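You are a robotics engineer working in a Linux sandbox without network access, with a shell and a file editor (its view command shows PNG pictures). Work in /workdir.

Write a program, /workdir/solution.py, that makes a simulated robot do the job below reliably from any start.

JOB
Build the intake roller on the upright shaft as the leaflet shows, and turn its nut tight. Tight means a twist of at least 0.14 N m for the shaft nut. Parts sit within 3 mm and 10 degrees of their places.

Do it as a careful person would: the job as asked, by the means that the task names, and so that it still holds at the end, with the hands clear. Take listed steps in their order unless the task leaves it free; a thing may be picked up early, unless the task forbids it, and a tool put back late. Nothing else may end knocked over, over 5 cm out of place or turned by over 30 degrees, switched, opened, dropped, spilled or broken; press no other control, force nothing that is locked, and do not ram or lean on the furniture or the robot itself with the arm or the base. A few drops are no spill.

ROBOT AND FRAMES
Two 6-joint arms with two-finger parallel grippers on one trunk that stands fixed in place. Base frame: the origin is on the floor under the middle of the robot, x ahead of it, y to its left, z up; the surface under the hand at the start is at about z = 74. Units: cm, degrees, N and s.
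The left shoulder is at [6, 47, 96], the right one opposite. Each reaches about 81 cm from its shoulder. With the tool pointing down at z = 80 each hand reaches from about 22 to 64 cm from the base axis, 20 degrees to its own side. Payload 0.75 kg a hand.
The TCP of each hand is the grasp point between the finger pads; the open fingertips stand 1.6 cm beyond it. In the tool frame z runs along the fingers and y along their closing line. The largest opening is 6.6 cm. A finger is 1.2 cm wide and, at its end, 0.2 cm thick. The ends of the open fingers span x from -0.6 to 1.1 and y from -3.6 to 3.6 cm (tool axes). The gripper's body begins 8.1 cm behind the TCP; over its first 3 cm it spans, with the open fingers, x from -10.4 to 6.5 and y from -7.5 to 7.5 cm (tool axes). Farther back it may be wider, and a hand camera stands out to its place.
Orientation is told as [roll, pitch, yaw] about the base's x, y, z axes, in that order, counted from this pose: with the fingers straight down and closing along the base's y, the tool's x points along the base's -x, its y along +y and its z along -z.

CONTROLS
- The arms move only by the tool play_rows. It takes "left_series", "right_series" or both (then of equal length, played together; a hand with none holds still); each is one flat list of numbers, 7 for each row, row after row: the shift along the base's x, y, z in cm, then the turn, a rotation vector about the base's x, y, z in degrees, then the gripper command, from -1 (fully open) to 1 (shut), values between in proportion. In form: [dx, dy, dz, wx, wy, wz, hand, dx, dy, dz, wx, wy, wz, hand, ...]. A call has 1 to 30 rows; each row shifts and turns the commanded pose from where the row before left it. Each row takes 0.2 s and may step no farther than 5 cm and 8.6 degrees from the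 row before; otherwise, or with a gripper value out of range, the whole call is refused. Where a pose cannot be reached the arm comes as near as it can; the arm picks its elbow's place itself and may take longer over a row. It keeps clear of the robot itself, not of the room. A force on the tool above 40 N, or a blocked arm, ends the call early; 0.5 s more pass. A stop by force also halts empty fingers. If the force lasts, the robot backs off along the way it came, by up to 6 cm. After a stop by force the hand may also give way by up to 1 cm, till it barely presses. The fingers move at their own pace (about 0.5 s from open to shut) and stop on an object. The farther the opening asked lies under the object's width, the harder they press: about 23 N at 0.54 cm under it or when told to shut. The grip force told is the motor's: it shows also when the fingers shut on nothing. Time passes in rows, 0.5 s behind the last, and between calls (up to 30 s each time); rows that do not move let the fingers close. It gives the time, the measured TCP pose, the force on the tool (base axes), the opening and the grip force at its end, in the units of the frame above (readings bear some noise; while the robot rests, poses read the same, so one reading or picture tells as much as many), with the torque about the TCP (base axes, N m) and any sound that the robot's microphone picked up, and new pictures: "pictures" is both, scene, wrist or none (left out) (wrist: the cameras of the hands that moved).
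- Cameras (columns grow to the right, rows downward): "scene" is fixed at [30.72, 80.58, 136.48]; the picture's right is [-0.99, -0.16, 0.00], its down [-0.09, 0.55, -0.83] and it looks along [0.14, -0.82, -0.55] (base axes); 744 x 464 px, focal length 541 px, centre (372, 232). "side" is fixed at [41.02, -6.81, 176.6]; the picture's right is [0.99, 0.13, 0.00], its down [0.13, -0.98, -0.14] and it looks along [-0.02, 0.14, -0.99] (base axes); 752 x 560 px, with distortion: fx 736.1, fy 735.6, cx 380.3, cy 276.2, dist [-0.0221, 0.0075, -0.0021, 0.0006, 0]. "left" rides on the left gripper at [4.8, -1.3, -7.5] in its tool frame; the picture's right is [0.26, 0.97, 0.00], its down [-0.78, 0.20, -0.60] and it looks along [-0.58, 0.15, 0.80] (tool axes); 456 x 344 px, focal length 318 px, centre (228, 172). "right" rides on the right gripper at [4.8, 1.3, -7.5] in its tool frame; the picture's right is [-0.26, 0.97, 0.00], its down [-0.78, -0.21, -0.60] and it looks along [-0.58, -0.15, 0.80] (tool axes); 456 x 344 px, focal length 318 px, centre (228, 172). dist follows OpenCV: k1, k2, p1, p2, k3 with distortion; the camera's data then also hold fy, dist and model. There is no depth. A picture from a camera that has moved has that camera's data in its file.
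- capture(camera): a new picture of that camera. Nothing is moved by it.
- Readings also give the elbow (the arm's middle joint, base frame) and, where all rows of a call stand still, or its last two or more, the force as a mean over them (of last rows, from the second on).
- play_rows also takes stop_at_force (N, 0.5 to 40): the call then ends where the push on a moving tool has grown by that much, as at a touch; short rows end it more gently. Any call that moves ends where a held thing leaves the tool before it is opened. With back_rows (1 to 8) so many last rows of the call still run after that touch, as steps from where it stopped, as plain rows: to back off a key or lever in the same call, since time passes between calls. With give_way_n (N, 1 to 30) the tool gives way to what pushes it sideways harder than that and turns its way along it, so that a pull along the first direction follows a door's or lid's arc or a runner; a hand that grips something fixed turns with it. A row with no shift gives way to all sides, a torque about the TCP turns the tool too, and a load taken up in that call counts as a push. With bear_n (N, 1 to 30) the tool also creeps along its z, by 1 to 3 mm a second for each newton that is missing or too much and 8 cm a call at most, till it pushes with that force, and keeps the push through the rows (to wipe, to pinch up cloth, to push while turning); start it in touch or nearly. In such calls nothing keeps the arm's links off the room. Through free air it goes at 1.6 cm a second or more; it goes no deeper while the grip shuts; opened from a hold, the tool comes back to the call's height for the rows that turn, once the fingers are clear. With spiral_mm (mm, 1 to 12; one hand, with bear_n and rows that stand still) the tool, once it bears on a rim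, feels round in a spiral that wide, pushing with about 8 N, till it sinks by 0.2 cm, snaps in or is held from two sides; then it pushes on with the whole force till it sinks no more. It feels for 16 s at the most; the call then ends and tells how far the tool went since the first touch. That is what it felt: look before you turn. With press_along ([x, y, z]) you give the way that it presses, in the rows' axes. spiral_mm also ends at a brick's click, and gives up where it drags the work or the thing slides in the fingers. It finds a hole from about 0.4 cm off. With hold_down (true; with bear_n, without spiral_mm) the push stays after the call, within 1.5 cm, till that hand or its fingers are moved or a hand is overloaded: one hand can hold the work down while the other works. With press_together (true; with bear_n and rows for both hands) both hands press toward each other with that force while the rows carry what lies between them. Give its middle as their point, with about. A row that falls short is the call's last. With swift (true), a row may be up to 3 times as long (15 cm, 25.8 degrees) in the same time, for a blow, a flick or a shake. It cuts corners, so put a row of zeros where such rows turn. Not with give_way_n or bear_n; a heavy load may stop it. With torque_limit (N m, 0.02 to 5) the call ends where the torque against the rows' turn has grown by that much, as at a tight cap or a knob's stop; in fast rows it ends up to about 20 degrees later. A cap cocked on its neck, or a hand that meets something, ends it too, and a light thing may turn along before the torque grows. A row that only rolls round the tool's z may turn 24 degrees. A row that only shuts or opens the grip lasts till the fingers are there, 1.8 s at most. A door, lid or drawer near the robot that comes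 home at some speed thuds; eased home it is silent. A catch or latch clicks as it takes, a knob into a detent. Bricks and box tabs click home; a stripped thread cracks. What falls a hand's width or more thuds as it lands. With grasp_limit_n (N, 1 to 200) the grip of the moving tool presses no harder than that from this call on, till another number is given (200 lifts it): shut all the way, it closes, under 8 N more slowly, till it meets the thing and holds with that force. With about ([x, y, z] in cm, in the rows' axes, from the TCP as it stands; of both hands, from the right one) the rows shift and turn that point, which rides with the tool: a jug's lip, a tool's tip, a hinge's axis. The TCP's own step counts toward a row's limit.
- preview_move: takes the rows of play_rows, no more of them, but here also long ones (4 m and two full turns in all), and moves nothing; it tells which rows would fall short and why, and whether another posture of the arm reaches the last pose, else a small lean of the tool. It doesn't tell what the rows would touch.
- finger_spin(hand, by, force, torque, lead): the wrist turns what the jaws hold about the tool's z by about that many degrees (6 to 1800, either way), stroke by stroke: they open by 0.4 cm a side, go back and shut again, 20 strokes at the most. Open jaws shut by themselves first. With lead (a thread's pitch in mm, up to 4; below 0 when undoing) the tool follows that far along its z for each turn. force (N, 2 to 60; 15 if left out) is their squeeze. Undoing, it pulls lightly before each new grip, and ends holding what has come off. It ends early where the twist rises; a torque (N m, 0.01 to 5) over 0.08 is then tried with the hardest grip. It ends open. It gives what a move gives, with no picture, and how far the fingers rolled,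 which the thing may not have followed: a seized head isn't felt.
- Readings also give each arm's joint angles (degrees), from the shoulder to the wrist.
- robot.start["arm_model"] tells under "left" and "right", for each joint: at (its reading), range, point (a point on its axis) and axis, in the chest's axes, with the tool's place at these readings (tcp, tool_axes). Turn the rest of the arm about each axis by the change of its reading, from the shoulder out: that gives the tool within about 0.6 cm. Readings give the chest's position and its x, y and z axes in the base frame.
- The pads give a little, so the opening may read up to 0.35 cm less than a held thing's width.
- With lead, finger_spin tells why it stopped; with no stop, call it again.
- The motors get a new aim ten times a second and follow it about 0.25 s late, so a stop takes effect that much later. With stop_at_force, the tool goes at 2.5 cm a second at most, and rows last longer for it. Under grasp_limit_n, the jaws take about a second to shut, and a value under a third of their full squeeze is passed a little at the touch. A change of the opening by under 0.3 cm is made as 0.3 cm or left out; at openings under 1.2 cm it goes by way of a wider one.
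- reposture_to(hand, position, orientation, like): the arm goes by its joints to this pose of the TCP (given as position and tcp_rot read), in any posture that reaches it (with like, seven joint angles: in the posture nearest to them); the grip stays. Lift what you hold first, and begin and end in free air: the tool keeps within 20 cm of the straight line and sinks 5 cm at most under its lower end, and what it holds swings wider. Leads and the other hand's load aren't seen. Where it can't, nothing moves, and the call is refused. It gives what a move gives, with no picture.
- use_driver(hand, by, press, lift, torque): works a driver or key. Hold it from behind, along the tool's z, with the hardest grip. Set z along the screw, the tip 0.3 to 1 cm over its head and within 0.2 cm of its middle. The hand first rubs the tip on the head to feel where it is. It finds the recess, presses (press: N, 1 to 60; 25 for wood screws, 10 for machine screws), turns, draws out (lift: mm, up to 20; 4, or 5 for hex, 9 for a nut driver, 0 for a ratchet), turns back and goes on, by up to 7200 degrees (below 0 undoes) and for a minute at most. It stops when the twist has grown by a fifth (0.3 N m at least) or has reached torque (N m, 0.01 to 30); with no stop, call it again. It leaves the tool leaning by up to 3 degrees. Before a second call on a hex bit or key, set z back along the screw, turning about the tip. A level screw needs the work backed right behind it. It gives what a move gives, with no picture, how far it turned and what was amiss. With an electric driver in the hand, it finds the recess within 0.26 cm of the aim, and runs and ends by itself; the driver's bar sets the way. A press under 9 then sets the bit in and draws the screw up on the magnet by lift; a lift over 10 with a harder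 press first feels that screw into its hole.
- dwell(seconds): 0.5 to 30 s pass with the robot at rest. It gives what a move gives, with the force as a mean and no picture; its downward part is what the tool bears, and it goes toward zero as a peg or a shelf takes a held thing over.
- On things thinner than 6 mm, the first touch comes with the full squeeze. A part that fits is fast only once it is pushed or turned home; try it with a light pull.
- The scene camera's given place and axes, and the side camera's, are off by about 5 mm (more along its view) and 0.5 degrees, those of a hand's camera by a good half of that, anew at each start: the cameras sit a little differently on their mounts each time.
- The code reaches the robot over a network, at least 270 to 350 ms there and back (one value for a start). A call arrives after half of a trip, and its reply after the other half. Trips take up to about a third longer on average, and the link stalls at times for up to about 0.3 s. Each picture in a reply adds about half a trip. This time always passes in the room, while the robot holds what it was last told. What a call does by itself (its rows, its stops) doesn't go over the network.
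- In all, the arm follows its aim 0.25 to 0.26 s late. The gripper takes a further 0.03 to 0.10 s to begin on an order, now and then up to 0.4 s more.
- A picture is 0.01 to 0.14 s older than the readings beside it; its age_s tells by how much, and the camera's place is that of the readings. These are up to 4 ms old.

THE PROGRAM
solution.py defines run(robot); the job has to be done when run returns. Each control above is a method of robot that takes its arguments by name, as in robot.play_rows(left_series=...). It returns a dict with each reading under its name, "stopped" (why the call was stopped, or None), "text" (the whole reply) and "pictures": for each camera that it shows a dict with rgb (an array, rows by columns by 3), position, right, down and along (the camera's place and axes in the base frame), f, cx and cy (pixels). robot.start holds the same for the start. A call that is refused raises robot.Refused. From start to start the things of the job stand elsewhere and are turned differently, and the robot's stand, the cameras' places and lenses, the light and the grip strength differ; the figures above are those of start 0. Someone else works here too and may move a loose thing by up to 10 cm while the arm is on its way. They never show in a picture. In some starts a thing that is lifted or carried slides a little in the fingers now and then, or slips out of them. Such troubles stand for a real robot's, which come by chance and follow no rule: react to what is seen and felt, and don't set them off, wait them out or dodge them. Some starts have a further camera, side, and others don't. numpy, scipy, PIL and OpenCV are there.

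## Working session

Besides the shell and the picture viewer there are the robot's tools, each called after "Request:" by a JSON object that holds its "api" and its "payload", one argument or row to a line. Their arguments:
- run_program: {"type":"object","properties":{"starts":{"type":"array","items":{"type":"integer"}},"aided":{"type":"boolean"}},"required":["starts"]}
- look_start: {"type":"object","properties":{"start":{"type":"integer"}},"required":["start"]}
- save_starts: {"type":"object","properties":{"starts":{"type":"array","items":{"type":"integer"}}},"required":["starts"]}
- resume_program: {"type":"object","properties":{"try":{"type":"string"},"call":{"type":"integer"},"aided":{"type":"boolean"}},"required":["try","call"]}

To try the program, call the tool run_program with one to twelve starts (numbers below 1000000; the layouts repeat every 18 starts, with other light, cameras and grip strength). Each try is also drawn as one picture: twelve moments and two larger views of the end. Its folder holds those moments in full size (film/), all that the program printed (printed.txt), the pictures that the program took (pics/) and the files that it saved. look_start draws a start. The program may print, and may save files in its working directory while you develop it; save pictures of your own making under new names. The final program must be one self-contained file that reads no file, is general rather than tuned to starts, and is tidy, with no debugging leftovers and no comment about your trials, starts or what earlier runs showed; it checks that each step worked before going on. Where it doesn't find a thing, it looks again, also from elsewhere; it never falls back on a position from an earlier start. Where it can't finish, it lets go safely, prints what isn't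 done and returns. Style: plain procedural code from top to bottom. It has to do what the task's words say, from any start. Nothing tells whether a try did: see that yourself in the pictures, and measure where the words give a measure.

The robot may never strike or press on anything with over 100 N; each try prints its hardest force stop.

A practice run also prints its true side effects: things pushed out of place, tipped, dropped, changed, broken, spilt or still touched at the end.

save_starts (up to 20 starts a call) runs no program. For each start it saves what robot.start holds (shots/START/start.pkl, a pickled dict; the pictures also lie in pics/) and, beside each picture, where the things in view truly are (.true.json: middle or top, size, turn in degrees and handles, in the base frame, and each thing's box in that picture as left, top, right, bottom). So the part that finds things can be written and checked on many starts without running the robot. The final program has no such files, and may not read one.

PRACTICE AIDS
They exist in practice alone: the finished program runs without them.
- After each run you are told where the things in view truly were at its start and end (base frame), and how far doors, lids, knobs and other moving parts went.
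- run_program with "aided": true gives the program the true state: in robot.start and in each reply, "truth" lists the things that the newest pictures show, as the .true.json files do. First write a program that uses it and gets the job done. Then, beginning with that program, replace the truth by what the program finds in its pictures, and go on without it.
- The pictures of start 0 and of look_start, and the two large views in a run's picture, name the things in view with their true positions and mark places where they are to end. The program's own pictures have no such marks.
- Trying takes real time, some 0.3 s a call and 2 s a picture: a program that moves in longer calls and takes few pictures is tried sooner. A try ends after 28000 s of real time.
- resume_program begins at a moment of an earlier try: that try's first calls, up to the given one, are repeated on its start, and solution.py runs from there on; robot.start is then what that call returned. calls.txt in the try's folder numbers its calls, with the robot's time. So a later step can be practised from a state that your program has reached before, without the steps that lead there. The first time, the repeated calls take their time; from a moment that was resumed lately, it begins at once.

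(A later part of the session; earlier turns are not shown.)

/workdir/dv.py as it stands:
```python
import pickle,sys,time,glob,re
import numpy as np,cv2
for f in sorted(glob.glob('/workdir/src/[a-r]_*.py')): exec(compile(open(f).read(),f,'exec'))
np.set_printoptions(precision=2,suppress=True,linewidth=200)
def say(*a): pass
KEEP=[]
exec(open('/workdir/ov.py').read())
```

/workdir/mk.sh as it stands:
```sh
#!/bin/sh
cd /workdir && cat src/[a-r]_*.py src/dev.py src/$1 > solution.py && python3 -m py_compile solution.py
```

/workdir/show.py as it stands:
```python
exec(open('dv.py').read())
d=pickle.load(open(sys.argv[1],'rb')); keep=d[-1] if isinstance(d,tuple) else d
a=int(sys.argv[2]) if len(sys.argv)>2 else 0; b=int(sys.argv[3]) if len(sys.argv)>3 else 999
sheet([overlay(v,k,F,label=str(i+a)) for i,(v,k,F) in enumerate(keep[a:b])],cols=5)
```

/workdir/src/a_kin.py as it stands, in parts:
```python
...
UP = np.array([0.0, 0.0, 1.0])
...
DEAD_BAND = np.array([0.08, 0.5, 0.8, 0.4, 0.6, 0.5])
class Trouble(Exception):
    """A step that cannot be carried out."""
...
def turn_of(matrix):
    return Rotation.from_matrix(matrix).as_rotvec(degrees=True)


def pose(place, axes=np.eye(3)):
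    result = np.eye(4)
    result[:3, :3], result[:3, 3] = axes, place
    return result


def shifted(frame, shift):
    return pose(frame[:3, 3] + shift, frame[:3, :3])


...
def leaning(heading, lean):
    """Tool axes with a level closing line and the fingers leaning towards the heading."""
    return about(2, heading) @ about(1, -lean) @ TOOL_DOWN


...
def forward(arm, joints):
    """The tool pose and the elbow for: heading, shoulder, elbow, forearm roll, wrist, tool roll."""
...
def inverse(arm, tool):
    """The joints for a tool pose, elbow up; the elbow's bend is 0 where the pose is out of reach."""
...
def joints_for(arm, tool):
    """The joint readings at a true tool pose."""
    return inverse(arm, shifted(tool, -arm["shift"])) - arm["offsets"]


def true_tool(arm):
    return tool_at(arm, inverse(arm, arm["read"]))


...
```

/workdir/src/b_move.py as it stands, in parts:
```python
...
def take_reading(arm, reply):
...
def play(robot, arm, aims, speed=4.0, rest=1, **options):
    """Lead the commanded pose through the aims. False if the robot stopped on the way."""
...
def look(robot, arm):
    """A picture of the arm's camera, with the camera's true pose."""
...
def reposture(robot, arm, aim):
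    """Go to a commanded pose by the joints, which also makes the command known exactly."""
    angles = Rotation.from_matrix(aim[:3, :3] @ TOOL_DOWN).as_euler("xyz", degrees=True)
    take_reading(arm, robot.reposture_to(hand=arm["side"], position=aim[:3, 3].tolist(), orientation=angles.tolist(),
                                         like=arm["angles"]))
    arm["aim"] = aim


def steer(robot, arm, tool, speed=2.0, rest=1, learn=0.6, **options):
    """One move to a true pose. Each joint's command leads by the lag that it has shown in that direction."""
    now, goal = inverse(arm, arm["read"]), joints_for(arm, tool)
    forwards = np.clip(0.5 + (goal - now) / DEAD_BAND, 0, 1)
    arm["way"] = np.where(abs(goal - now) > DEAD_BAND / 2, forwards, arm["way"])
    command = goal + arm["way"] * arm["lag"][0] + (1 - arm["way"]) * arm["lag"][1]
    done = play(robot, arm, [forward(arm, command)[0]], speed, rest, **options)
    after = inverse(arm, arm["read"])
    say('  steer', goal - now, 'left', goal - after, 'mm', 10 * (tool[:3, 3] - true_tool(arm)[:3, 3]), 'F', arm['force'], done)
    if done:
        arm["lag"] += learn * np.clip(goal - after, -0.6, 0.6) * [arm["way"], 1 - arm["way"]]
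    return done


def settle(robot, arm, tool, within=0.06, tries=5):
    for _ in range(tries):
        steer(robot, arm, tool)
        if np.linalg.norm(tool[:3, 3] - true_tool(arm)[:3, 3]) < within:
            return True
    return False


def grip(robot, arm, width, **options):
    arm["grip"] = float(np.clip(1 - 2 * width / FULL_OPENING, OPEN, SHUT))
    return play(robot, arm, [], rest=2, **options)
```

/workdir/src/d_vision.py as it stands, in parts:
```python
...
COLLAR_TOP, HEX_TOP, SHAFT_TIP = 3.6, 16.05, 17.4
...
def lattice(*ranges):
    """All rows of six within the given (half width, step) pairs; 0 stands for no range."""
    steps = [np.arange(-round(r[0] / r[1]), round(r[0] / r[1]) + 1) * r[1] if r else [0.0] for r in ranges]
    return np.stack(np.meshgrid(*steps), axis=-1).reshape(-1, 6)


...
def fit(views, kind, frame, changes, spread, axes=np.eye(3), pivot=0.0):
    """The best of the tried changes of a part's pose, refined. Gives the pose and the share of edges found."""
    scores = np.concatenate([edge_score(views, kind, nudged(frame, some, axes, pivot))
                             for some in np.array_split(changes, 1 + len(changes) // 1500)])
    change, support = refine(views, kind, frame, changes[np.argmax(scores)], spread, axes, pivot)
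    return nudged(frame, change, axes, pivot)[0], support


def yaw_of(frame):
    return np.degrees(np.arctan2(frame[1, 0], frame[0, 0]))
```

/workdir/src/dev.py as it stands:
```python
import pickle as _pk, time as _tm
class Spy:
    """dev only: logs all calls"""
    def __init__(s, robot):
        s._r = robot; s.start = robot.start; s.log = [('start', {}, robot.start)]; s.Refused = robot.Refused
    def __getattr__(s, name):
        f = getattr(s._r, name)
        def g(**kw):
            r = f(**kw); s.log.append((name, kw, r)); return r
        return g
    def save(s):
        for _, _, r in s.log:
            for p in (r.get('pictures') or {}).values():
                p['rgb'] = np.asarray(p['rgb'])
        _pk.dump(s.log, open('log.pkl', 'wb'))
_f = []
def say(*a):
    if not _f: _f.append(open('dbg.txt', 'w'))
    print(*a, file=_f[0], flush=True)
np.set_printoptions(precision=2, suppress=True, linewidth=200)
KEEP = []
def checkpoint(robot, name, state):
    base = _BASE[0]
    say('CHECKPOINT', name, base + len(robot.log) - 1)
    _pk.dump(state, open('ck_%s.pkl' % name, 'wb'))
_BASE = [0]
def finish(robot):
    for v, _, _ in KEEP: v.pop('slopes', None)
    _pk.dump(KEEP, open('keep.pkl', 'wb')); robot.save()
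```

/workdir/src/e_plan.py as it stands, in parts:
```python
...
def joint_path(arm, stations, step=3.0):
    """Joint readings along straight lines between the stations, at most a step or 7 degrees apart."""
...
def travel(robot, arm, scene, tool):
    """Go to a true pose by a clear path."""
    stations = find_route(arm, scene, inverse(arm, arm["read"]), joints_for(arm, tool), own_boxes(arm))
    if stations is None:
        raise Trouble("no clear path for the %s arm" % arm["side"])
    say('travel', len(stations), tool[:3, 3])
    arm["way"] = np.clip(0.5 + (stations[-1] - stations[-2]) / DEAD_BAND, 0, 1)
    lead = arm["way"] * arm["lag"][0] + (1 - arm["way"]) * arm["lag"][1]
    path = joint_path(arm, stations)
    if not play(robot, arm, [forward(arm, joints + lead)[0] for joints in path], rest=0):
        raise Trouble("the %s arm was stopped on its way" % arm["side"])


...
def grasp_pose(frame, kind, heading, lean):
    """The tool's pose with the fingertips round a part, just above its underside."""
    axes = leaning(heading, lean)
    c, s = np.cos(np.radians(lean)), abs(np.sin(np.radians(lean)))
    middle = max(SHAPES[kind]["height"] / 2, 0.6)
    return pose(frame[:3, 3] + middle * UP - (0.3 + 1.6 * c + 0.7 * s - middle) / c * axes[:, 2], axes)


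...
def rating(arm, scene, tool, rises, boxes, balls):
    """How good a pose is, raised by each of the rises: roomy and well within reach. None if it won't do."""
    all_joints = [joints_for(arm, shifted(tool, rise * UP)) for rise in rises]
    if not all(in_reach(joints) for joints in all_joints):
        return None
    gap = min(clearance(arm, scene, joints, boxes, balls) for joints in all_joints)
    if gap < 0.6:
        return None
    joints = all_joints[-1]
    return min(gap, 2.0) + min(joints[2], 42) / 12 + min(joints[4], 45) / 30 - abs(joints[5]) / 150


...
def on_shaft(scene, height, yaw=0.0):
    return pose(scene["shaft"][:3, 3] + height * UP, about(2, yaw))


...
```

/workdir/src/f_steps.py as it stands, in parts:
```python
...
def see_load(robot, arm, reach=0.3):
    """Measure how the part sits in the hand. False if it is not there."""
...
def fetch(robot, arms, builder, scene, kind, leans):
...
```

```bash
cd /workdir && cat runs/013_start12/dbg.txt | cut -c1-170; python3 show.py runs/013_start12/keep.pkl
```

```text
load [ 0.29 -0.02  1.83] moved [ 0.15 -0.02 -0.06] [-0.14  1.08  0.2 ] 0.66 2.5
travel 4 [45.64  7.49 95.47]
load [ 0.31 -0.02  1.82] moved [ 0.02 -0.   -0.01] [-0.23  0.61  0.4 ] 0.66 2.5
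  steer [ 0.07 -0.55  1.47  0.38 -1.77 -0.82] left [ 0.02  0.19 -0.3   0.04  0.07  0.17] mm [ 0.73 -0.35 -0.15] F [ 9.7 -9.9  0.5] True
  steer [ 0.02  0.2   0.63  0.04 -0.87  0.1 ] left [-0.12  0.23  0.2   0.09 -0.11  0.1 ] mm [-0.89 -0.35 -3.26] F [ 7.1 -7.4  0.6] True
  steer [-0.12  0.26  1.09  0.1  -1.03  0.04] left [-0.13 -0.26  0.25 -0.23 -0.03  0.02] mm [-2.   -0.97  1.09] F [-4.2  4.1 -1.1] True
  steer [-0.13 -0.21  0.94 -0.22 -0.76 -0.03] left [-0.14 -0.25  0.26  0.06 -0.18  0.  ] mm [-1.   -0.67  1.04] F [ 1.  -1.4  2. ] True
CHECKPOINT above 329
-0.2
  steer [-0.14 -0.2   0.76  0.07 -0.71 -0.04] left [-0.01 -0.19  0.46  0.04 -0.3   0.13] mm [-0.4   0.41 -0.56] F [ 1.82 -1.87  1.54] True
-0.5
  steer [-0.01 -0.14  0.94  0.05 -0.84  0.09] left [-0.02 -0.19  0.84  0.02 -0.42  0.21] mm [-1.2   1.1  -2.66] F [ 4.66 -3.73  8.43] True
-0.8
  steer [-0.02 -0.13  1.31  0.02 -0.94  0.17] left [-0.03  0.13  0.77 -0.09 -0.18  0.2 ] mm [-2.11  1.28 -5.55] F [ 4.71 -3.76 10.33] True
-1.1
  steer [-0.03  0.2   1.23 -0.08 -0.7   0.16] left [-0.03  0.35  0.55 -0.08 -0.17  0.13] mm [-1.62  0.87 -6.45] F [ 3.86 -3.8  10.44] True
time: 514.9
left_position: [46.28, 7.8, 92.93]
left_tcp_rot: [0.1, -8.8, 1.7]
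left_ft_force: [3.4, -3.4, 10.3]
left_mean force: [3.86, -3.8, 10.44]
left_moment: [0.14, 0.09, 0.04]
left_width: 2.52
left_gripper_force: 13.3
left_joint angles: [46.6, 41.1, 0.0, 52.8, -6.7, 80.4, 49.0]
left_elbow: [22.7, 29.4, 114.7]
right_position: [24.35, -37.16, 107.08]
right_tcp_rot: [3.2, -3.8, 0.4]
right_ft_forc
load [ 0.26 -0.    1.62] moved [-0.05  0.02 -0.19] [-1.25 -0.31  2.31] 0.72 2.52
  steer [ 1.64 -0.87  2.53 -4.87 -2.34 30.21] left [ 0.09  0.38 -0.19 -0.41  0.24  0.2 ] mm [-0.57 -0.14 -2.7 ] F [ 2.14 -2.07 -1.  ] True
[-0.04 -0.2   0.01] []
  steer [ 1.26  1.66 -2.51 -3.86  2.58 31.78] left [-0.11  0.73 -0.79 -0.04  0.54  0.15] mm [-0.33 -1.39 -2.94] F [-5.45  5.38 -0.33] True
[0.07 0.03 0.03] []
  steer [ 0.63  3.6  -6.02 -2.23  5.72 30.75] left [-0.01  1.2  -1.72 -0.05  1.31 -0.07] mm [ 0.56 -0.94 -2.64] F [-6.18  5.24 -0.19] True
[-0.04 -0.12  0.05] []
load [0.13 0.03 1.18] moved [-0.13  0.03 -0.44] [-0.12  0.81  0.15] 0.67 4.01
```

```bash
cd /workdir && cat > src/t_e6.py <<'E'
def brief(r): return ' | '.join(l for l in r['text'].split('\n') if not l.startswith(('right_', 'chest', 'left_elbow', 'left_joint', 'left joints')))
def see_nut(robot, arm, scene, h):
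    v = look(robot, arm); v['clear'] = np.ones_like(v['clear'])
    f, sup = fit([v], 'nut', on_shaft(scene, h), lattice(0, 0, (.8, .04), 0, 0, 0), [.03, .03, 1, 1, 1, 0])
    say('nut at', f[:3, 3] - scene['shaft'][:3, 3], f[:3, 2], round(sup, 2)); KEEP.append((v, 'nut', f))
    return f[2, 3] - scene['shaft'][2, 3]
def run(robot):
    robot = Spy(robot); _BASE[0] = 339
    arms, scene, yaw = _pk.load(open('/workdir/runs/013_start12/ck_above.pkl', 'rb'))
    arm = arms[0]; arm['load'] = None; take_reading(arm, robot.start); arm['grip'] = 1 - 8 / 6.6
    try:
        arm['aim'] = arm['read']
        reposture(robot, arm, shifted(arm['read'], .8 * UP))
        h = see_nut(robot, arm, scene, 17.1)
        for rise in (.9, .6, .3, .1, .1):
            steer(robot, arm, grasp_pose(on_shaft(scene, h + rise), 'nut', -44, 0))
        h = see_nut(robot, arm, scene, h)
        checkpoint(robot, 'centred', (arms, scene, h))
        for k in range(4):
            r = robot.finger_spin(hand='left', by=720, force=15, torque=0.2, lead=1.25)
            say(r['stopped'], brief(r)); take_reading(arm, r); arm['grip'] = 1 - 2 * arm['width'] / 6.6
            h = see_nut(robot, arm, scene, h)
    finally:
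        finish(robot)
E
./mk.sh t_e6.py
```

```text
(no output)
```

Request:
{"api": "resume_program", "payload": {
  "try": "013_start12",
  "call": 339
}}

```text
start 12: the program ran to its end; ended at 689 s after 16 calls; force stops 0; side effects: none; picture: runs/014_start12/film.png
truly, at the start (base frame, cm): belt pulley middle [35.7, 1.3, 74.8], turned -31.0 degrees; black spacer middle [57.8, -14.0, 74.8], turned -94.0 degrees; green intake wheel middle [42.0, 29.5, 75.0], turned -66.0 degrees; black spacer middle [55.8, 20.8, 74.8], turned 97.0 degrees; orange star wheel middle [30.9, 11.8, 74.7], turned -75.0 degrees; black spacer middle [50.6, 18.9, 74.8], turned -70.0 degrees; green intake wheel middle [29.0, 34.6, 75.0], turned 164.0 degrees; roller bearing middle [43.5, 18.2, 74.4], turned 5.0 degrees; shaft nut middle [39.0, -12.4, 74.7], turned 5.0 degrees; roller shaft middle [46.0, 8.0, 83.0], turned -90.0 degrees; output carrier middle [39.5, 46.0, 75.8], turned -50.0 degrees; cover nut middle [32.0, 50.0, 74.8], turned -90.0 degrees; worn wheel middle [43.0, -32.0, 75.7], turned -90.0 degrees; output bearing middle [40.0, 54.5, 74.5], turned -90.0 degrees
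truly, at the end (base frame, cm): belt pulley middle [46.0, 8.0, 78.4], turned -32.0 degrees; black spacer middle [46.0, 8.0, 86.7], turned -47.0 degrees; green intake wheel middle [46.0, 8.0, 81.9], turned -93.0 degrees; black spacer middle [46.0, 8.0, 83.7], turned 84.0 degrees; orange star wheel middle [46.0, 8.0, 85.2], turned -92.0 degrees; black spacer middle [46.0, 8.1, 80.1], turned -106.0 degrees; green intake wheel middle [46.0, 8.0, 88.5], turned -98.0 degrees; roller bearing middle [46.0, 8.0, 89.9], turned -34.0 degrees; shaft nut middle [46.0, 8.0, 91.7], turned -111.0 degrees; roller shaft middle [46.0, 8.0, 83.0], turned -93.0 degrees; roller leaflet middle [72.2, 9.6, 87.3], turned -87.0 degrees; axle nut middle [47.0, -47.0, 82.4], turned -90.0 degrees; red fork leg middle [47.0, -49.2, 81.2], turned -89.0 degrees; worn wheel middle [43.0, -32.0, 75.7], turned -90.0 degrees; new wheel middle [47.0, -47.0, 78.9], turned -90.0 degrees; output carrier middle [39.5, 46.0, 75.8], turned -50.0 degrees
```

```bash
cd /workdir && cat runs/014_start12/dbg.txt | cut -c1-700; python3 show.py runs/014_start12/keep.pkl
```

```text
nut at [-0.01  0.02 17.2 ] [-0.    0.01  1.  ] 0.72
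  steer [ -2.27   3.51 -10.04   6.25   8.25 -46.99] left [-0.03 -0.51  1.1   0.05 -0.3  -0.29] mm [-1.62  1.43 -0.74] F [-7.3  6.9 -1.7] True
  steer [-0.03 -0.59  1.83  0.05 -0.95 -0.29] left [ 0.02 -0.57  1.63  0.05 -0.68 -0.23] mm [-1.51  2.03 -2.94] F [ 6.  -5.4  0.8] True
  steer [ 0.02 -0.63  2.32  0.05 -1.31 -0.23] left [ 0.04 -0.52  2.06 -0.06 -0.99  0.2 ] mm [-1.91  2.13 -5.73] F [ 6.5 -6.   2.7] True
  steer [ 0.04 -0.55  2.52 -0.06 -1.41  0.2 ] left [ 0.03 -0.19  0.29 -0.16  0.46  0.27] mm [-1.89  1.54  0.39] F [ 8.6 -9.3 -0.4] True
  steer [ 0.03 -0.19  0.29 -0.16  0.46  0.27] left [ 0.05  0.36 -0.66  0.06  0.58  0.01] mm [ 0.52  0.54 -0.03] F [ 8.4 -8.7  0.4] True
nut at [-0.01 -0.01 17.22] [-0.   -0.01  1.  ] 0.62
CHECKPOINT centred 347
the arm has no room for the strokes time: 585.6 | left_position: [45.98, 8.01, 93.54] | left_tcp_rot: [-2.5, 1.5, 169.8] | left_ft_force: [-2.8, 2.8, 0.1] | left_moment: [-0.16, -0.11, 0.02] | left_width: 2.5 | left_gripper_force: 12.7 | fingers rolled: 228.0 | strokes: 6 | stopped: the arm has no room for the strokes
nut at [ 0.01  0.02 17.04] [0.   0.01 1.  ] 0.56
None time: 650.6 | left_position: [45.71, 8.29, 90.88] | left_tcp_rot: [-3.6, -0.7, 139.6] | left_ft_force: [5.5, -5.1, 1.4] | left_mean force: [5.09, -4.88, 1.15] | left_moment: [0.03, 0.12, 0.01] | left_width: 5.95 | left_gripper_force: 0.0 | fingers rolled: 252.0 | strokes: 6
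nut at [ 0.01  0.   16.99] [0.01 0.   1.  ] 0.53
the twist at the wrist rose to the torque asked for time: 673.5 | left_position: [45.75, 8.4, 90.72] | left_tcp_rot: [3.1, 1.7, -53.2] | left_ft_force: [-0.9, 0.4, 0.0] | left_mean force: [-0.47, 0.54, -0.25] | left_moment: [-0.01, 0.01, 0.01] | left_width: 6.6 | left_gripper_force: 0.1 | fingers rolled: 11.0 | strokes: 2 | stopped: the twist at the wrist rose to the torque asked for
nut at [-0.01  0.01 17.03] [-0.  0.  1.] 0.64
the twist at the wrist rose to the torque asked for time: 688.0 | left_position: [45.82, 8.71, 90.71] | left_tcp_rot: [2.6, 2.9, -68.4] | left_ft_force: [-0.3, 0.4, -0.6] | left_mean force: [-0.45, 0.49, 0.17] | left_moment: [-0.02, 0.07, 0.0] | left_width: 6.56 | left_gripper_force: 0.0 | fingers rolled: 5.0 | strokes: 2 | stopped: the twist at the wrist rose to the torque asked for
nut at [-0.01  0.01 17.04] [-0.  0.  1.] 0.65
```

```bash
cd /workdir
python3 - <<'E'
s=open('/workdir/src/b_move.py').read()
a=s.index('def steer('); b=s.index('def settle(')
s=s[:a]+'''def follow(robot, arm, path, **options):
    """Move through joint readings. Each joint's command leads by the lag that it has shown in that direction."""
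    aims, last = [], inverse(arm, arm["read"])
    for joints in path:
        step = (joints - last) / DEAD_BAND
        arm["way"] = np.where(abs(step) > 0.5, step > 0, arm["way"])
        last = np.where(abs(step) > 0.5, joints, last)
        aims.append(forward(arm, joints + arm["way"] * arm["lag"][0] + (1 - arm["way"]) * arm["lag"][1])[0])
    return play(robot, arm, aims, **options)


def steer(robot, arm, tool, learn=0.6, speed=2.0, **options):
    """One short move to a true pose; in free air the joints' lags are learnt from what is left over."""
    now, goal = inverse(arm, arm["read"]), joints_for(arm, tool)
    done = follow(robot, arm, [goal], speed=speed, **options)
    left = goal - inverse(arm, arm["read"])
    say('  steer', goal - now, 'left', left, 'mm', 10 * (tool[:3, 3] - true_tool(arm)[:3, 3]), 'F', arm['force'], done)
    if done:
        arm["lag"] += learn * np.clip(left, -0.6, 0.6) * [arm["way"], 1 - arm["way"]]
    return done


'''+s[b:]
open('/workdir/src/b_move.py','w').write(s)
s=open('/workdir/src/e_plan.py').read()
a=s.index('    arm["way"] = np.clip(0.5 + (stations'); b=s.index('        raise Trouble("the %s arm was stopped')
s=s[:a]+'    if not follow(robot, arm, joint_path(arm, stations), rest=0):\n'+s[b:]
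s=s.replace('min(joints[2], 42) / 12','min(joints[2], 45) / 8')
open('/workdir/src/e_plan.py','w').write(s)
E
cat > src/t_e7.py <<'E'
def extra(r): return [l for l in r['text'].split('\n') if not l.startswith(('right', 'chest', 'left', 'time'))]
def see_nut(robot, arm, scene, h):
    v = look(robot, arm); v['clear'] = np.ones_like(v['clear'])
    f, sup = fit([v], 'nut', on_shaft(scene, h), lattice(0, 0, (.4, .04), 0, 0, 0), [.03, .03, 1, 2, 2, 0])
    say('nut at', f[:3, 3] - scene['shaft'][:3, 3], f[:3, 2], round(sup, 2), [(t['centre'], t['yaw'], t.get('tilt')) for t in robot.log[-1][2].get('truth', []) if t['name'] == 'shaft nut']); KEEP.append((v, 'nut', f))
    return f[2, 3] - scene['shaft'][2, 3]
def twist(arm): return arm['moment'] @ true_tool(arm)[:3, 2]
def run(robot):
    robot = Spy(robot); _BASE[0] = 293
    arms, scene = _pk.load(open('/workdir/runs/012_start12/ck_7.pkl', 'rb'))
    arm = arms[0]
    try:
        fetch(robot, arms, arm, scene, 'nut', [30]); load = arm['load']
        H = -44.3
        yaw = H - yaw_of(pose([0, 0, 0], (leaning(0, 30) @ load['held'][:3, :3]).T))
        def tool_for(h, y=0): return on_shaft(scene, h, yaw + y) @ np.linalg.inv(load['held'])
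        travel(robot, arm, scene, tool_for(SHAFT_TIP + 2, 45))
        see_load(robot, arm)
        for rise in (1.5, 1, .5, .1, -.3, -.5):
            steer(robot, arm, tool_for(SHAFT_TIP + rise, 45), learn=.5 * (rise > 0))
        checkpoint(robot, 'above', (arms, scene, yaw))
        h = see_nut(robot, arm, scene, 17.2); press = .3
        for k in range(40):
            for ys in ((37, 30, 22, 15, 7, 0), (-7, -15, -22, -30, -37, -45)):
                follow(robot, arm, [joints_for(arm, tool_for(h - press, y)) for y in ys], rest=0)
                say(k, 'twist %.2f' % twist(arm), 'err', 10 * (tool_for(h, ys[-1]) - true_tool(arm))[:3, 3], turn_of(tool_for(h, ys[-1])[:3, :3] @ true_tool(arm)[:3, :3].T), arm['force'], arm['width'], extra(robot.log[-1][2]))
            if abs(twist(arm)) > .12: break
            grip(robot, arm, 4.0); press = 0
            follow(robot, arm, [joints_for(arm, tool_for(h, y)) for y in np.linspace(-37, 45, 12)], rest=0)
            steer(robot, arm, tool_for(h, 45), learn=.3)
            if k < 4 or k % 4 == 0: h = see_nut(robot, arm, scene, h); checkpoint(robot, 'k%d' % k, (arms, scene, yaw, h))
            grip(robot, arm, 0)
        see_nut(robot, arm, scene, h)
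    finally:
        finish(robot)
E
./mk.sh t_e7.py
```

```text
(no output)
```

Request:
{"api": "resume_program", "payload": {
  "try": "012_start12",
  "call": 293,
  "aided": true
}}

```text
start 12: the program ran to its end; ended at 1034 s after 273 calls; force stops 0; side effects: ir nut is still touched; picture: runs/015_start12/film.png
truly, at the start (base frame, cm): belt pulley middle [35.7, 1.3, 74.8], turned -31.0 degrees; black spacer middle [57.8, -14.0, 74.8], turned -94.0 degrees; green intake wheel middle [42.0, 29.5, 75.0], turned -66.0 degrees; black spacer middle [55.8, 20.8, 74.8], turned 97.0 degrees; orange star wheel middle [30.9, 11.8, 74.7], turned -75.0 degrees; black spacer middle [50.6, 18.9, 74.8], turned -70.0 degrees; green intake wheel middle [29.0, 34.6, 75.0], turned 164.0 degrees; roller bearing middle [43.5, 18.2, 74.4], turned 5.0 degrees; shaft nut middle [39.0, -12.4, 74.7], turned 5.0 degrees; roller shaft middle [46.0, 8.0, 83.0], turned -90.0 degrees; output carrier middle [39.5, 46.0, 75.8], turned -50.0 degrees; cover nut middle [32.0, 50.0, 74.8], turned -90.0 degrees; worn wheel middle [43.0, -32.0, 75.7], turned -90.0 degrees; output bearing middle [40.0, 54.5, 74.5], turned -90.0 degrees
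truly, at the end (base frame, cm): belt pulley middle [46.0, 8.0, 78.5], turned -30.0 degrees; black spacer middle [45.9, 8.1, 86.7], turned -45.0 degrees; green intake wheel middle [46.0, 8.0, 81.9], turned -89.0 degrees; black spacer middle [46.0, 8.1, 83.7], turned 89.0 degrees; orange star wheel middle [45.9, 8.1, 85.2], turned -89.0 degrees; black spacer middle [46.0, 8.0, 80.1], turned -105.0 degrees; green intake wheel middle [45.9, 8.1, 88.4], turned -90.0 degrees; roller bearing middle [45.9, 8.1, 89.9], turned -30.0 degrees; shaft nut middle [45.9, 8.1, 91.2], turned 74.0 degrees; roller shaft middle [46.0, 8.0, 83.1], turned -90.0 degrees; roller leaflet middle [72.2, 9.6, 87.3], turned -87.0 degrees; axle nut middle [47.0, -47.0, 82.4], turned -90.0 degrees; red fork leg middle [47.0, -49.2, 81.2], turned -89.0 degrees; worn wheel middle [43.0, -32.0, 75.7], turned -90.0 degrees; new wheel middle [47.0, -47.0, 78.9], turned -90.0 degrees; output carrier middle [39.5, 46.0, 75.8], turned -50.0 degrees
```

```bash
cd /workdir && cat runs/015_start12/dbg.txt | awk 'NR<34 || !/steer/' | cut -c1-170 | sed 's/  */ /g' | head -120
```

```text
travel 4 [ 38.14 -12.14 80.14]
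pick nut 305.0 30 [-0.24 -0.06 -0.03] 0.81
 steer [-0.05 0.43 0.21 -0.19 -1.55 0.07] left [ 0.22 -0.38 0.26 -0.32 -0.91 0.47] mm [ 2.62 -1.61 4.23] F [-1.5 3.9 1.3] True
 steer [ 0.22 0.42 0.25 -0.23 -1.7 0.35] left [ 0.12 0.15 -0.17 0.09 0.09 0.3 ] mm [ 1.54 0.71 -0.74] F [ 0.7 -1.4 1.4] True
 steer [ 0.12 1.2 -0.27 0.21 -0.86 0.15] left [ 0.14 0.29 -0.58 -0.43 0.38 0.5 ] mm [ 1.02 -0.16 -0.31] F [ 0.7 -1.6 2.7] True
 steer [ 0.14 1.05 -0.71 -0.35 -0.24 0.4 ] left [ 0.07 -0.16 -0.57 -0.22 0.15 0.33] mm [ 1.68 -2.36 5.38] F [-5.3 9.1 1.1] True
 steer [ 0.07 0.4 -0.69 -0.17 -0.28 0.26] left [ 0.01 -0.23 0.2 0.04 -0.41 0.02] mm [ 0.57 -0.94 2.16] F [-4.2 8.9 2.3] True
 steer [-0.01 -4.32 0.4 -0.49 3.86 0.59] left [ 0.03 -1.15 0.64 0.1 -0.74 -0.26] mm [ 1.59 -2.14 10.5 ] F [ 0.2 -0.2 -4.5] True
load [ 0.26 -0.07 2.04] moved [ 0.15 -0.07 0. ] [-0.01 -0.06 0.12] 0.88 2.48
travel 4 [44.76 7.51 95.52]
load [ 0.24 -0.07 2.06] moved [-0.01 -0. 0.02] [ 0.03 -0.18 -0.24] 0.86 2.48
 steer [-0.15 0.38 -0.06 0.38 -0.32 0.48] left [-0.15 -0.11 -0.09 0.54 -0.01 -0.14] mm [ 0.52 -0.67 2.33] F [-2.3 3.8 -0.2] True
 steer [-0.15 0.14 0.47 0.74 -0.74 -0.56] left [ 0.06 -0.07 0.5 0.58 -0.55 -0.06] mm [ 1.32 1.19 -1.16] F [ 0.8 -0.4 2.6] True
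 steer [ 0.06 0.19 1.05 0.79 -1.26 -0.48] left [ 0.05 0.02 0.06 0.04 -0.15 0.11] mm [ 0.48 0.17 -0.43] F [ 0.1 -0.6 1.3] True
 steer [ 0.05 0.24 0.49 0.21 -0.71 -0.23] left [ 0.04 -0.07 0.18 0.02 -0.23 0.21] mm [ 0.17 0.22 -0.23] F [ 0.1 -0.5 1.8] True
 steer [ 0.04 0.15 0.59 0.19 -0.79 -0.13] left [-0. -0.1 0.23 0.03 -0.24 0.18] mm [-0.25 0.07 -0.25] F [ 0.4 -0.6 2.8] True
 steer [-0. 0.01 0.44 0.11 -0.52 0.01] left [-0.02 0.03 0.32 -0.08 -0.26 0.14] mm [-0.86 0.15 -2.14] F [ 0. -0.1 3.9] True
CHECKPOINT above 311
nut at [ 0.01 -0.02 17.19] [ 0.02 -0.01 1. ] 0.82 [([46.1, 8.0, 91.9], 60.0, 0)]
0 twist -0.05 err [-0.52 0.03 1.23] [ 0.15 0.45 -0.22] [ 3.9 -4.7 -0.1] 2.48 []
0 twist -0.03 err [-0.87 0.55 1. ] [ 0.07 0.68 -0.29] [-5.9 4.2 0.2] 2.48 []
 steer [ 0.16 0.15 0.16 -0.15 0.21 0.07] left [-0.17 0.09 0.23 -0.27 0.19 0.18] mm [-2.69 -0.03 -2.79] F [-2.6 2.8 0.4] True
nut at [-0. -0. 17.17] [ 0.01 -0. 1. ] 0.9 [([46.0, 8.0, 91.9], -29.0, 0)]
CHECKPOINT k0 318
1 twist 0.00 err [-1.08 0.96 -2.82] [ 0.29 0.58 -0.31] [ 6.3 -7.1 0. ] 2.5 []
1 twist -0.03 err [-0.27 1.83 -2.7 ] [ 0.47 0.87 -0.19] [-7.1 3.7 0.6] 2.5 []
 steer [-0. 0.38 -0.44 0.1 0.76 -0.12] left [-0.02 0.05 0.17 0.01 0.15 -0.04] mm [-0.77 0.97 -1.58] F [-3.71 5.8 -0.51] True
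nut at [ 0. -0.02 17.14] [ 0.01 -0.01 1. ] 0.86 [([46.0, 8.0, 91.8], -119.0, 0)]
CHECKPOINT k1 325
2 twist 0.01 err [-0.37 0.44 -1.88] [ 0.15 0.56 -0.46] [ 5.9 -5.8 -1. ] 2.5 []
2 twist -0.01 err [-0.67 0.95 -1.68] [ 0.28 0.69 -0.29] [-6.6 3.3 0.8] 2.5 []
 steer [ 0.07 0.37 -0.57 0.11 0.71 -0. ] left [-0.12 -0.01 0.21 0.11 0.13 -0.08] mm [-1.27 0.48 -1.08] F [-3.9 6. -0.8] True
nut at [ 0. -0.02 17.09] [ 0.01 -0.01 1. ] 0.83 [([46.0, 8.0, 91.8], 152.0, 0)]
CHECKPOINT k2 332
3 twist 0.02 err [-0.34 -0.17 -1.44] [ 0.35 0.54 -0.08] [ 6. -6.1 -1. ] 2.5 []
3 twist -0.01 err [-0.17 0.64 -1.45] [ 0.17 0.77 -0.34] [-5.9 3.8 1.9] 2.52 []
nut at [ 0. -0.03 17.08] [ 0.01 -0.01 1. ] 0.82 [([46.0, 8.0, 91.8], 63.0, 0)]
CHECKPOINT k3 339
4 twist -0.01 err [ 0.37 -0.28 -0.85] [ 0.28 0.46 -0.28] [ 5.2 -6.6 -0.6] 2.48 []
4 twist -0.01 err [ 0.02 -0.55 -0.78] [ 0.07 0.5 -0.6 ] [-5.3 4.4 0.4] 2.5 []
nut at [ 0. -0.03 17.04] [ 0.01 -0.01 1. ] 0.86 [([46.0, 8.0, 91.8], -27.0, 0)]
CHECKPOINT k4 346
5 twist 0.00 err [ 0.28 -0.64 0.1 ] [0.02 0.32 0.08] [ 5. -7.4 0. ] 2.48 []
5 twist -0.05 err [-0.72 -0.74 0.05] [ 0.19 0.43 -0.25] [-5.2 4. 0.7] 2.5 []
6 twist 0.00 err [ 0.18 -0.46 -0.29] [ 0.08 0.38 -0.12] [ 3.7 -4.3 -1.6] 2.5 []
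6 twist -0.03 err [-0.13 -0.54 -0.26] [ 0.29 0.53 -0.01] [-5.8 3. -0.4] 2.52 []
7 twist 0.02 err [-0.62 -0.63 0.59] [-0.05 0.24 0.09] [ 5.6 -7. -0.8] 2.53 []
7 twist 0.00 err [ 0.11 -0.52 0.36] [-0.01 0.62 0.35] [-5.6 2.2 0.2] 2.53 []
8 twist 0.03 err [ 0.55 -1.06 -0.02] [0.09 0.4 0.27] [ 5.8 -5.9 -2. ] 2.53 []
8 twist 0.02 err [-0.29 -0.83 -0.03] [-0.01 0.61 0.06] [-6.2 3.5 -0.1] 2.53 []
nut at [ 0. -0.02 16.91] [ 0.01 -0. 1. ] 0.81 [([46.0, 8.0, 91.6], -25.0, 0)]
CHECKPOINT k8 371
9 twist 0.07 err [ 0.26 -0.67 -0.73] [0.09 0.39 0.07] [ 5.3 -5.5 -0.8] 2.53 []
9 twist 0.01 err [-0.62 -1.13 -0.67] [0.09 0.62 0.15] [-6.3 3.8 0.2] 2.53 []
10 twist -0.01 err [ 0.58 -0.57 -0.1 ] [-0.17 0.49 0.13] [ 4.9 -5. -2.5] 2.52 []
10 twist 0.01 err [ 0.05 -0.95 0.22] [0.19 0.63 0.23] [-6.4 3.5 0. ] 2.53 []
11 twist 0.03 err [-0.02 -0.74 0.77] [-0.18 0.23 0.13] [ 4.8 -6.6 -0.7] 2.53 []
11 twist 0.01 err [-0.14 -1.13 0.32] [0.1 0.54 0.39] [-5.9 2.7 -0.3] 2.53 []
12 twist 0.00 err [ 0.33 -0.98 0.66] [0.09 0.4 0.16] [ 5. -5. -0.9] 2.53 []
12 twist 0.05 err [-0.05 -1.24 0.32] [0.19 0.63 0.33] [-5.5 3.6 0. ] 2.53 []
nut at [-0. -0.01 16.81] [ 0.01 -0.01 1. ] 0.83 [([46.0, 8.0, 91.5], -22.0, 0)]
CHECKPOINT k12 396
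13 twist -0.01 err [ 0.75 -0.52 -0.9 ] [ 0.15 0.58 -0.2 ] [ 5. -4.9 -0.2] 2.52 []
13 twist -0.00 err [-1.11 -0.74 -0.95] [-0.02 0.7 -0. ] [-6.3 4.5 1.2] 2.52 []
14 twist 0.03 err [ 1.03 -0.91 -0.11] [0.08 0.52 0. ] [ 4.6 -6.3 -2.2] 2.53 []
14 twist -0.03 err [ 0.15 -0.47 0.05] [ 0.17 0.7 -0.12] [-5.7 3. 0.2] 2.53 []
15 twist 0.03 err [ 0.44 -1.36 1.05] [-0.12 0.18 0.17] [ 4.6 -4.6 -2.5] 2.53 []
15 twist 0.00 err [-0.77 -1.63 0.82] [0.09 0.54 0.28] [-7. 4.7 0.1] 2.53 []
16 twist 0.03 err [0.26 0.01 0.78] [ 0.01 0.31 -0.14] [ 4.8 -5.5 -0.4] 2.53 []
16 twist 0.03 err [-0.06 -0.04 0.81] [0.19 0.45 0.23] [-5.5 2.7 -0.6] 2.53 []
nut at [ 0. -0.03 16.66] [ 0.01 -0.01 1. ] 0.79 [([46.0, 8.0, 91.4], -19.0, 0)]
CHECKPOINT k16 421
17 twist 0.01 err [ 0.22 -0.71 -1.9 ] [0.16 0.6 0.2 ] [ 4.8 -5.8 -1.1] 2.53 []
17 twist 0.04 err [-0.29 -1.08 -1.84] [0.37 0.9 0.17] [-6.3 3.6 1.5] 2.53 []
18 twist 0.00 err [ 0.81 -0.93 -0.29] [ 0.14 0.46 -0.06] [ 6.1 -7.7 -0.8] 2.53 []
18 twist -0.01 err [-0.21 -0.41 -0.22] [-0.2 0.53 0.5 ] [-5.4 3.4 0.2] 2.53 []
19 twist 0.03 err [ 0.99 -1.42 -0.11] [0.15 0.48 0.24] [ 5.4 -5.9 -0.6] 2.52 []
19 twist 0.07 err [-0.03 -1.51 -0.02] [-0.2 0.44 0.44] [-5.3 3. -0.2] 2.52 []
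20 twist 0.01 err [ 0.22 -1.07 -1.23] [0.09 0.27 0.31] [ 5.9 -7. -1.4] 2.53 []
20 twist 0.02 err [-0.02 -0.13 -1.02] [-0.01 0.53 0.19] [-5. 2.9 -0.1] 2.53 []
nut at [-0. -0.02 16.55] [ 0.01 -0.01 1. ] 0.83 [([46.0, 8.0, 91.3], -18.0, 0)]
CHECKPOINT k20 446
21 twist -0.01 err [ 0.7 -1.13 -2.34] [0.22 0.54 0.04] [ 5.3 -6.1 0.9] 2.53 []
21 twist 0.01 err [-0.6 -0.54 -1.93] [0.4 0.47 0.42] [-6. 3.9 0.8] 2.53 []
22 twist 0.02 err [ 0.9 -1.51 -0.95] [ 0.14 0.34 -0.01] [ 5.8 -8. -2.1] 2.53 []
22 twist 0.04 err [-0.15 -0.63 -0.98] [-0.01 0.35 0.18] [-6. 5. -0.3] 2.53 []
23 twist 0.01 err [ 0.78 -1.12 -0.77] [0.21 0.42 0.18] [ 6.4 -6.7 -1.9] 2.52 []
23 twist -0.02 err [-0.66 -0.75 -1.07] [ 0.08 0.43 -0.17] [-6. 4.8 -0.1] 2.48 []
24 twist -0.02 err [-0.71 -9.84 0.46] [-0.4 -0.11 -0.54] [0.2 1.3 1.4] 0.0 ['stopped in row 9 (left hand): the held thing left the tool; the commanded pose is now the m
24 twist 0.05 err [ -3.47 7.45 -11.7 ] [1.43 0.4 0.73] [-5.8 3.8 -0.2] 0.0 []
nut at [ 0.01 -0.03 16.45] [ 0.01 -0.01 1. ] 0.83 [([46.0, 8.0, 91.2], 79.0, 0)]
CHECKPOINT k24 471
25 twist 0.00 err [ 0.95 7.26 -12.48] [ 1.5 1.14 -21.1 ] [-0.8 0.1 0. ] 0.0 ['stopped in row 6 (left hand): the held thing left the tool; the commanded pose is n
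25 twist -0.00 err [ -6.94 2.59 -12.58] [ 1.44 -0.12 -0.18] [-5.9 3.6 -1.7] 0.0 []
26 twist -0.04 err [-2.74 1.66 -6.86] [ 1.26 -0.01 -0.3 ] [ 4.3 -5.3 -3.4] 2.52 []
26 twist -0.05 err [-1.92 4.81 -8.67] [ 1.07 -0.94 -0.14] [-7.4 3.9 -3.4] 2.53 []
27 twist -0.04 err [-2.5 1.66 -5.21] [ 0.98 -0.19 -0.74] [ 4.5 -5.2 -5.1] 2.53 []
27 twist -0.01 err [ -3.14 4.07 -13.54] [ 1.35 -0.12 -19.92] [ 1.3 -0.7 0.2] 0.0 ['stopped in row 5 (left hand): the held thing left the tool; the commanded pose is 
28 twist 0.01 err [ -4.88 0.26 -11.27] [ 0.78 1.5 -0.41] [ 5.3 -4.2 -0.1] 0.0 []
28 twist 0.00 err [ -8.27 2.21 -13.54] [ 1.69 0.85 -0.34] [-4.2 4.5 -0.3] 0.0 []
nut at [-0. -0.02 16.42] [ 0.01 -0.01 1. ] 0.82 [([46.0, 8.0, 91.2], 75.0, 0)]
CHECKPOINT k28 496
29 twist 0.01 err [ -4. 0.35 -10.73] [ 0.9 1.38 -0.42] [ 4.2 -6.1 0.1] 0.0 []
29 twist 0.02 err [ -7.79 2.69 -14.78] [ 1.88 0.86 -0.55] [-6.3 3. -0.4] 0.0 []
30 twist -0.01 err [ -3.09 1.62 -11.71] [ 1.09 1.46 -0.57] [ 5.1 -6.3 1.1] 0.0 []
30 twist 0.03 err [ -8.09 2.5 -14.4 ] [ 1.89 0.86 -0.25] [-6.6 4. -0.4] 0.0 []
31 twist -0.01 err [-1.45 1.1 -5.95] [ 1.18 0.82 -0.89] [ 5.1 -6.4 0.3] 2.53 []
31 twist 0.01 err [ -4.39 5.21 -15.12] [ 2.05 0.59 -31.52] [-1.4 0.9 0.5] 0.03 ['stopped in row 3 (left hand): the held thing left the tool; the commanded pose is 
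32 twist -0.02 err [-1.59 0.81 -5.41] [ 1.44 0.6 -0.9 ] [ 5.6 -6.2 -0.6] 2.53 []
32 twist 0.04 err [ -3.7 4.47 -13.66] [ 1.78 0.14 -31.31] [ 1.5 -1.5 0.2] 0.0 ['stopped in row 3 (left hand): the held thing left the tool; the commanded pose is n
nut at [ 0. -0.02 16.44] [ 0.01 -0.01 1. ] 0.81 [([46.0, 8.0, 91.2], 75.0, 0)]
CHECKPOINT k32 521
33 twist -0.03 err [-0.9 0.01 -3.3 ] [ 1.42 0.33 -1.2 ] [ 5.4 -6.2 0.6] 2.53 []
33 twist -0.03 err [ -4.9 3.67 -13.94] [ 2.29 0.37 -19.62] [ 1.5 -0.5 0.7] 0.07 ['stopped in row 6 (left hand): the held thing left the tool; the commanded pose is
34 twist -0.01 err [-0.76 -0.17 -3.27] [ 1.04 0.41 -0.99] [ 4.8 -7. -0.6] 2.53 []
34 twist 0.02 err [ -9.23 3.37 -15.04] [ 2.29 0.79 -0.61] [-1.6 0.5 -0.3] 0.0 ['stopped in row 8 (left hand): the held thing left the tool; the commanded pose is now 
35 twist 0.01 err [ 1.02 -1.45 -2.49] [ 0.43 0.27 -1.17] [ 4.8 -5.4 0.4] 2.52 []
35 twist -0.03 err [ -2.83 4.52 -14.54] [ 1.27 0.53 -30.28] [ 1.2 -1. 0. ] 0.0 ['stopped in row 4 (left hand): the held thing left the tool; the commanded pose is 
36 twist -0.03 err [ 0.3 -1.08 -1.8 ] [ 1.16 0.17 -1.05] [ 3.4 -3.3 -0.6] 2.52 []
36 twist -0.05 err [ -3.57 4.12 -14.85] [ 2.19 0.13 -23.92] [0.8 0.5 0. ] 0.0 ['stopped in row 5 (left hand): the held thing left the tool; the commanded pose is now
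```

```bash
cd /workdir
cat > src/t_e8.py <<'E'
def extra(r): return [l[:60] for l in r['text'].split('\n') if not l.startswith(('right', 'chest', 'left', 'time'))]
def tr(robot): return [(t['centre'][2], t['yaw']) for t in robot.log[-1][2].get('truth', []) if t['name'] in ('shaft nut', 'roller shaft')]
def twist(arm): return arm['moment'] @ true_tool(arm)[:3, 2]
def run(robot):
    robot = Spy(robot); _BASE[0] = 446
    arms, scene, yaw, h = _pk.load(open('/workdir/runs/015_start12/ck_k20.pkl', 'rb'))
    arm = arms[0]; H = -44.3
    def tool_for(h, y=0): return grasp_pose(on_shaft(scene, h - .08), 'nut', H + y, 30)
    try:
        steer(robot, arm, tool_for(h, 45), learn=.3)
        for k in range(21, 24):
            grip(robot, arm, 0, grasp_limit_n=200); h -= .031
            follow(robot, arm, [joints_for(arm, tool_for(h, y)) for y in np.linspace(37, -45, 12)], rest=0)
            say(k, 'twist %.2f' % twist(arm), 10 * (tool_for(h, -45) - true_tool(arm))[:3, 3], robot.log[-1][2]['left_gripper_force'])
            grip(robot, arm, 4.0)
            follow(robot, arm, [joints_for(arm, tool_for(h, y)) for y in np.linspace(-37, 45, 12)], rest=0)
            steer(robot, arm, tool_for(h, 45), learn=.3)
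        checkpoint(robot, 'k23', (arms, scene, yaw, h))
        grip(robot, arm, 0)
        for y in np.arange(41, -45, -4):
            ok = follow(robot, arm, [joints_for(arm, tool_for(h, y))], rest=2, pictures='wrist')
            r = robot.log[-1][2]
            say(y, 'twist %.2f' % twist(arm), arm['moment'], 'err', 10 * (tool_for(h, y) - true_tool(arm))[:3, 3], turn_of(tool_for(h, y)[:3, :3] @ true_tool(arm)[:3, :3].T)[2].round(1), arm['force'], arm['width'], tr(robot), extra(r))
            if not ok: break
        say([t for t in r['truth'] if t['name'] == 'shaft nut'])
        grip(robot, arm, 4.0)
    finally:
        finish(robot)
E
./mk.sh t_e8.py
```

```text
(no output)
```

Request:
{"api": "resume_program", "payload": {
  "try": "015_start12",
  "call": 446,
  "aided": true
}}

```text
start 12: the program ran to its end; ended at 840 s after 40 calls; force stops 0; side effects: none; picture: runs/016_start12/film.png
truly, at the start (base frame, cm): belt pulley middle [35.7, 1.3, 74.8], turned -31.0 degrees; black spacer middle [57.8, -14.0, 74.8], turned -94.0 degrees; green intake wheel middle [42.0, 29.5, 75.0], turned -66.0 degrees; black spacer middle [55.8, 20.8, 74.8], turned 97.0 degrees; orange star wheel middle [30.9, 11.8, 74.7], turned -75.0 degrees; black spacer middle [50.6, 18.9, 74.8], turned -70.0 degrees; green intake wheel middle [29.0, 34.6, 75.0], turned 164.0 degrees; roller bearing middle [43.5, 18.2, 74.4], turned 5.0 degrees; shaft nut middle [39.0, -12.4, 74.7], turned 5.0 degrees; roller shaft middle [46.0, 8.0, 83.0], turned -90.0 degrees; output carrier middle [39.5, 46.0, 75.8], turned -50.0 degrees; cover nut middle [32.0, 50.0, 74.8], turned -90.0 degrees; worn wheel middle [43.0, -32.0, 75.7], turned -90.0 degrees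; output bearing middle [40.0, 54.5, 74.5], turned -90.0 degrees
truly, at the end (base frame, cm): belt pulley middle [46.0, 8.0, 78.4], turned -31.0 degrees; green intake wheel middle [46.0, 8.0, 81.9], turned -92.0 degrees; black spacer middle [46.0, 8.0, 83.7], turned 89.0 degrees; orange star wheel middle [46.0, 8.0, 85.2], turned -92.0 degrees; green intake wheel middle [46.0, 8.0, 88.4], turned -90.0 degrees; roller bearing middle [46.0, 8.0, 89.9], turned -30.0 degrees; shaft nut middle [46.0, 8.0, 91.2], turned 61.0 degrees; roller shaft middle [46.0, 8.0, 83.0], turned -90.0 degrees; roller leaflet middle [72.2, 9.6, 87.3], turned -87.0 degrees; axle nut middle [47.0, -47.0, 82.4], turned -90.0 degrees; red fork leg middle [47.0, -49.2, 81.2], turned -89.0 degrees; worn wheel middle [43.0, -32.0, 75.7], turned -90.0 degrees; new wheel middle [47.0, -47.0, 78.9], turned -90.0 degrees; output carrier middle [39.5, 46.0, 75.8], turned -50.0 degrees; gearbox cover middle [51.0, 49.5, 74.4], turned -95.0 degrees
```

```bash
cd /workdir && cat runs/016_start12/dbg.txt | grep -v steer | sed 's/  */ /g' | cut -c1-260 | head -60
```

```text
21 twist 0.08 [-1.02 -2.21 4.3 ] 33.0
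22 twist -0.09 [-0.04 -0.37 -1.07] 33.1
23 twist -0.10 [-0.45 -0.37 -0.07] 33.5
CHECKPOINT k23 462
41 twist -0.08 [ 0.21 -0.06 0.22] err [ 0.74 -1.16 -0.6 ] -0.5 [ 4.92 -7.19 -0.53] 2.45 [(91.2, 73.0), (83.1, -94.0)] []
37 twist -0.09 [0.22 0.07 0.22] err [ 0.94 -1.14 -0.64] -0.4 [ 5.51 -7.62 -1.36] 2.45 [(91.2, 69.0), (83.1, -94.0)] []
33 twist -0.06 [0.2 0. 0.18] err [ 0.66 -1.68 -0.92] -0.6 [ 5.83 -7.99 -0.81] 2.45 [(91.2, 67.0), (83.1, -95.0)] []
29 twist -0.12 [0.14 0.03 0.21] err [ 0.92 -1.41 -0.91] -1.0 [ 5.51 -7.52 -1.34] 2.47 [(91.2, 67.0), (83.1, -95.0)] []
25 twist -0.11 [0.22 0.02 0.24] err [ 0.28 -1.2 -0.98] -0.9 [ 4.69 -6.69 -1.08] 2.47 [(91.2, 65.0), (83.1, -95.0)] []
21 twist -0.15 [0.2 0.05 0.27] err [ 0.52 -1.25 -0.94] -1.3 [ 4.69 -6.8 -1.17] 2.47 [(91.2, 62.0), (83.1, -95.0)] []
17 twist -0.09 [0.24 0.01 0.23] err [ 1.11 -1.57 -0.85] -0.6 [ 5.47 -7.37 -1.52] 2.47 [(91.2, 58.0), (83.1, -96.0)] []
13 twist -0.18 [0.14 0.05 0.26] err [ 0.93 -1.28 -0.85] -1.0 [ 5.75 -7.25 -1.74] 2.47 [(91.2, 55.0), (83.1, -96.0)] []
9 twist -0.18 [0.22 0.1 0.28] err [ 0.88 -1.57 -0.82] -0.9 [ 4.8 -6.5 -0.79] 2.43 [(91.2, 54.0), (83.1, -97.0)] []
5 twist -0.13 [0.11 0.07 0.18] err [-0.41 -0.52 -0.59] -0.5 [-0.26 -0.64 7.03] 2.47 [(91.2, 55.0), (83.1, -96.0)] []
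1 twist -0.17 [-0.18 -0.15 0.18] err [-0.86 -0.3 -0.44] -0.8 [-1.07 0.31 8.36] 2.47 [(91.2, 55.0), (83.0, -96.0)] []
-3 twist -0.17 [-0.16 -0.19 0.22] err [-0.66 -0.87 -0.1 ] -1.2 [ 0.36 -1.47 7.32] 2.47 [(91.2, 55.0), (83.0, -96.0)] []
-7 twist -0.11 [ 0.16 -0.09 0.22] err [-0.96 -1.1 -0.02] -0.3 [-5.12 4.15 0.79] 2.45 [(91.2, 55.0), (83.1, -96.0)] []
-11 twist -0.16 [ 0.14 -0.07 0.26] err [-1.2 -1.02 -0.07] -0.6 [-6.9 5.49 1.44] 2.47 [(91.2, 55.0), (83.1, -96.0)] []
-15 twist -0.14 [ 0.11 -0.02 0.2 ] err [-1.03 -1.15 -0.34] -0.9 [-7.09 5.91 1.33] 2.47 [(91.2, 55.0), (83.1, -96.0)] []
-19 twist -0.19 [-0.01 -0.2 0.32] err [-0.71 -2.12 -0.06] -1.1 [-7.75 6.24 0.85] 2.45 [(91.2, 55.0), (83.1, -96.0)] []
-23 twist -0.15 [ 0.04 -0.07 0.22] err [-1.01 -2.41 -0.04] -0.6 [-7.85 6.61 1.65] 2.38 [(91.2, 56.0), (83.1, -95.0)] []
-27 twist -0.03 [ 0.03 -0.04 0.06] err [-1.14 -2.05 -0.36] -0.3 [-7.57 6.64 1.31] 2.3 [(91.2, 59.0), (83.1, -92.0)] []
-31 twist -0.05 [ 0.01 -0.13 0.13] err [-1.84 -3.12 -0.25] 0.1 [-7.15 5.53 0.98] 2.19 [(91.2, 60.0), (83.1, -91.0)] []
-35 twist 0.19 [ 0.01 -0.13 -0.14] err [-1.84 -3.51 -0.28] 1.0 [-7.43 7.22 1.4 ] 2.07 [(91.2, 62.0), (83.1, -89.0)] []
-39 twist 0.16 [ 0.02 -0.14 -0.1 ] err [-2.22 -4.46 -0.38] 0.6 [-7.38 7.14 1.96] 1.99 [(91.2, 62.0), (83.1, -89.0)] []
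-43 twist 0.01 [ 0.05 0.05 -0.04] err [-8.34 -9.82 0.94] -0.6 [-4.39 5.51 -0.69] 0.0 [(91.2, 61.0), (83.1, -90.0)] ['stopped in row 3 (left hand): the held thing left the tool; ']
[{'name': 'shaft nut', 'centre': [45.8, 7.7, 91.2], 'size': [2.6, 2.6, 1.3], 'yaw': 61.0, 'tilt': 1, 'foot_top_z': [90.5, 91.9]}]
```

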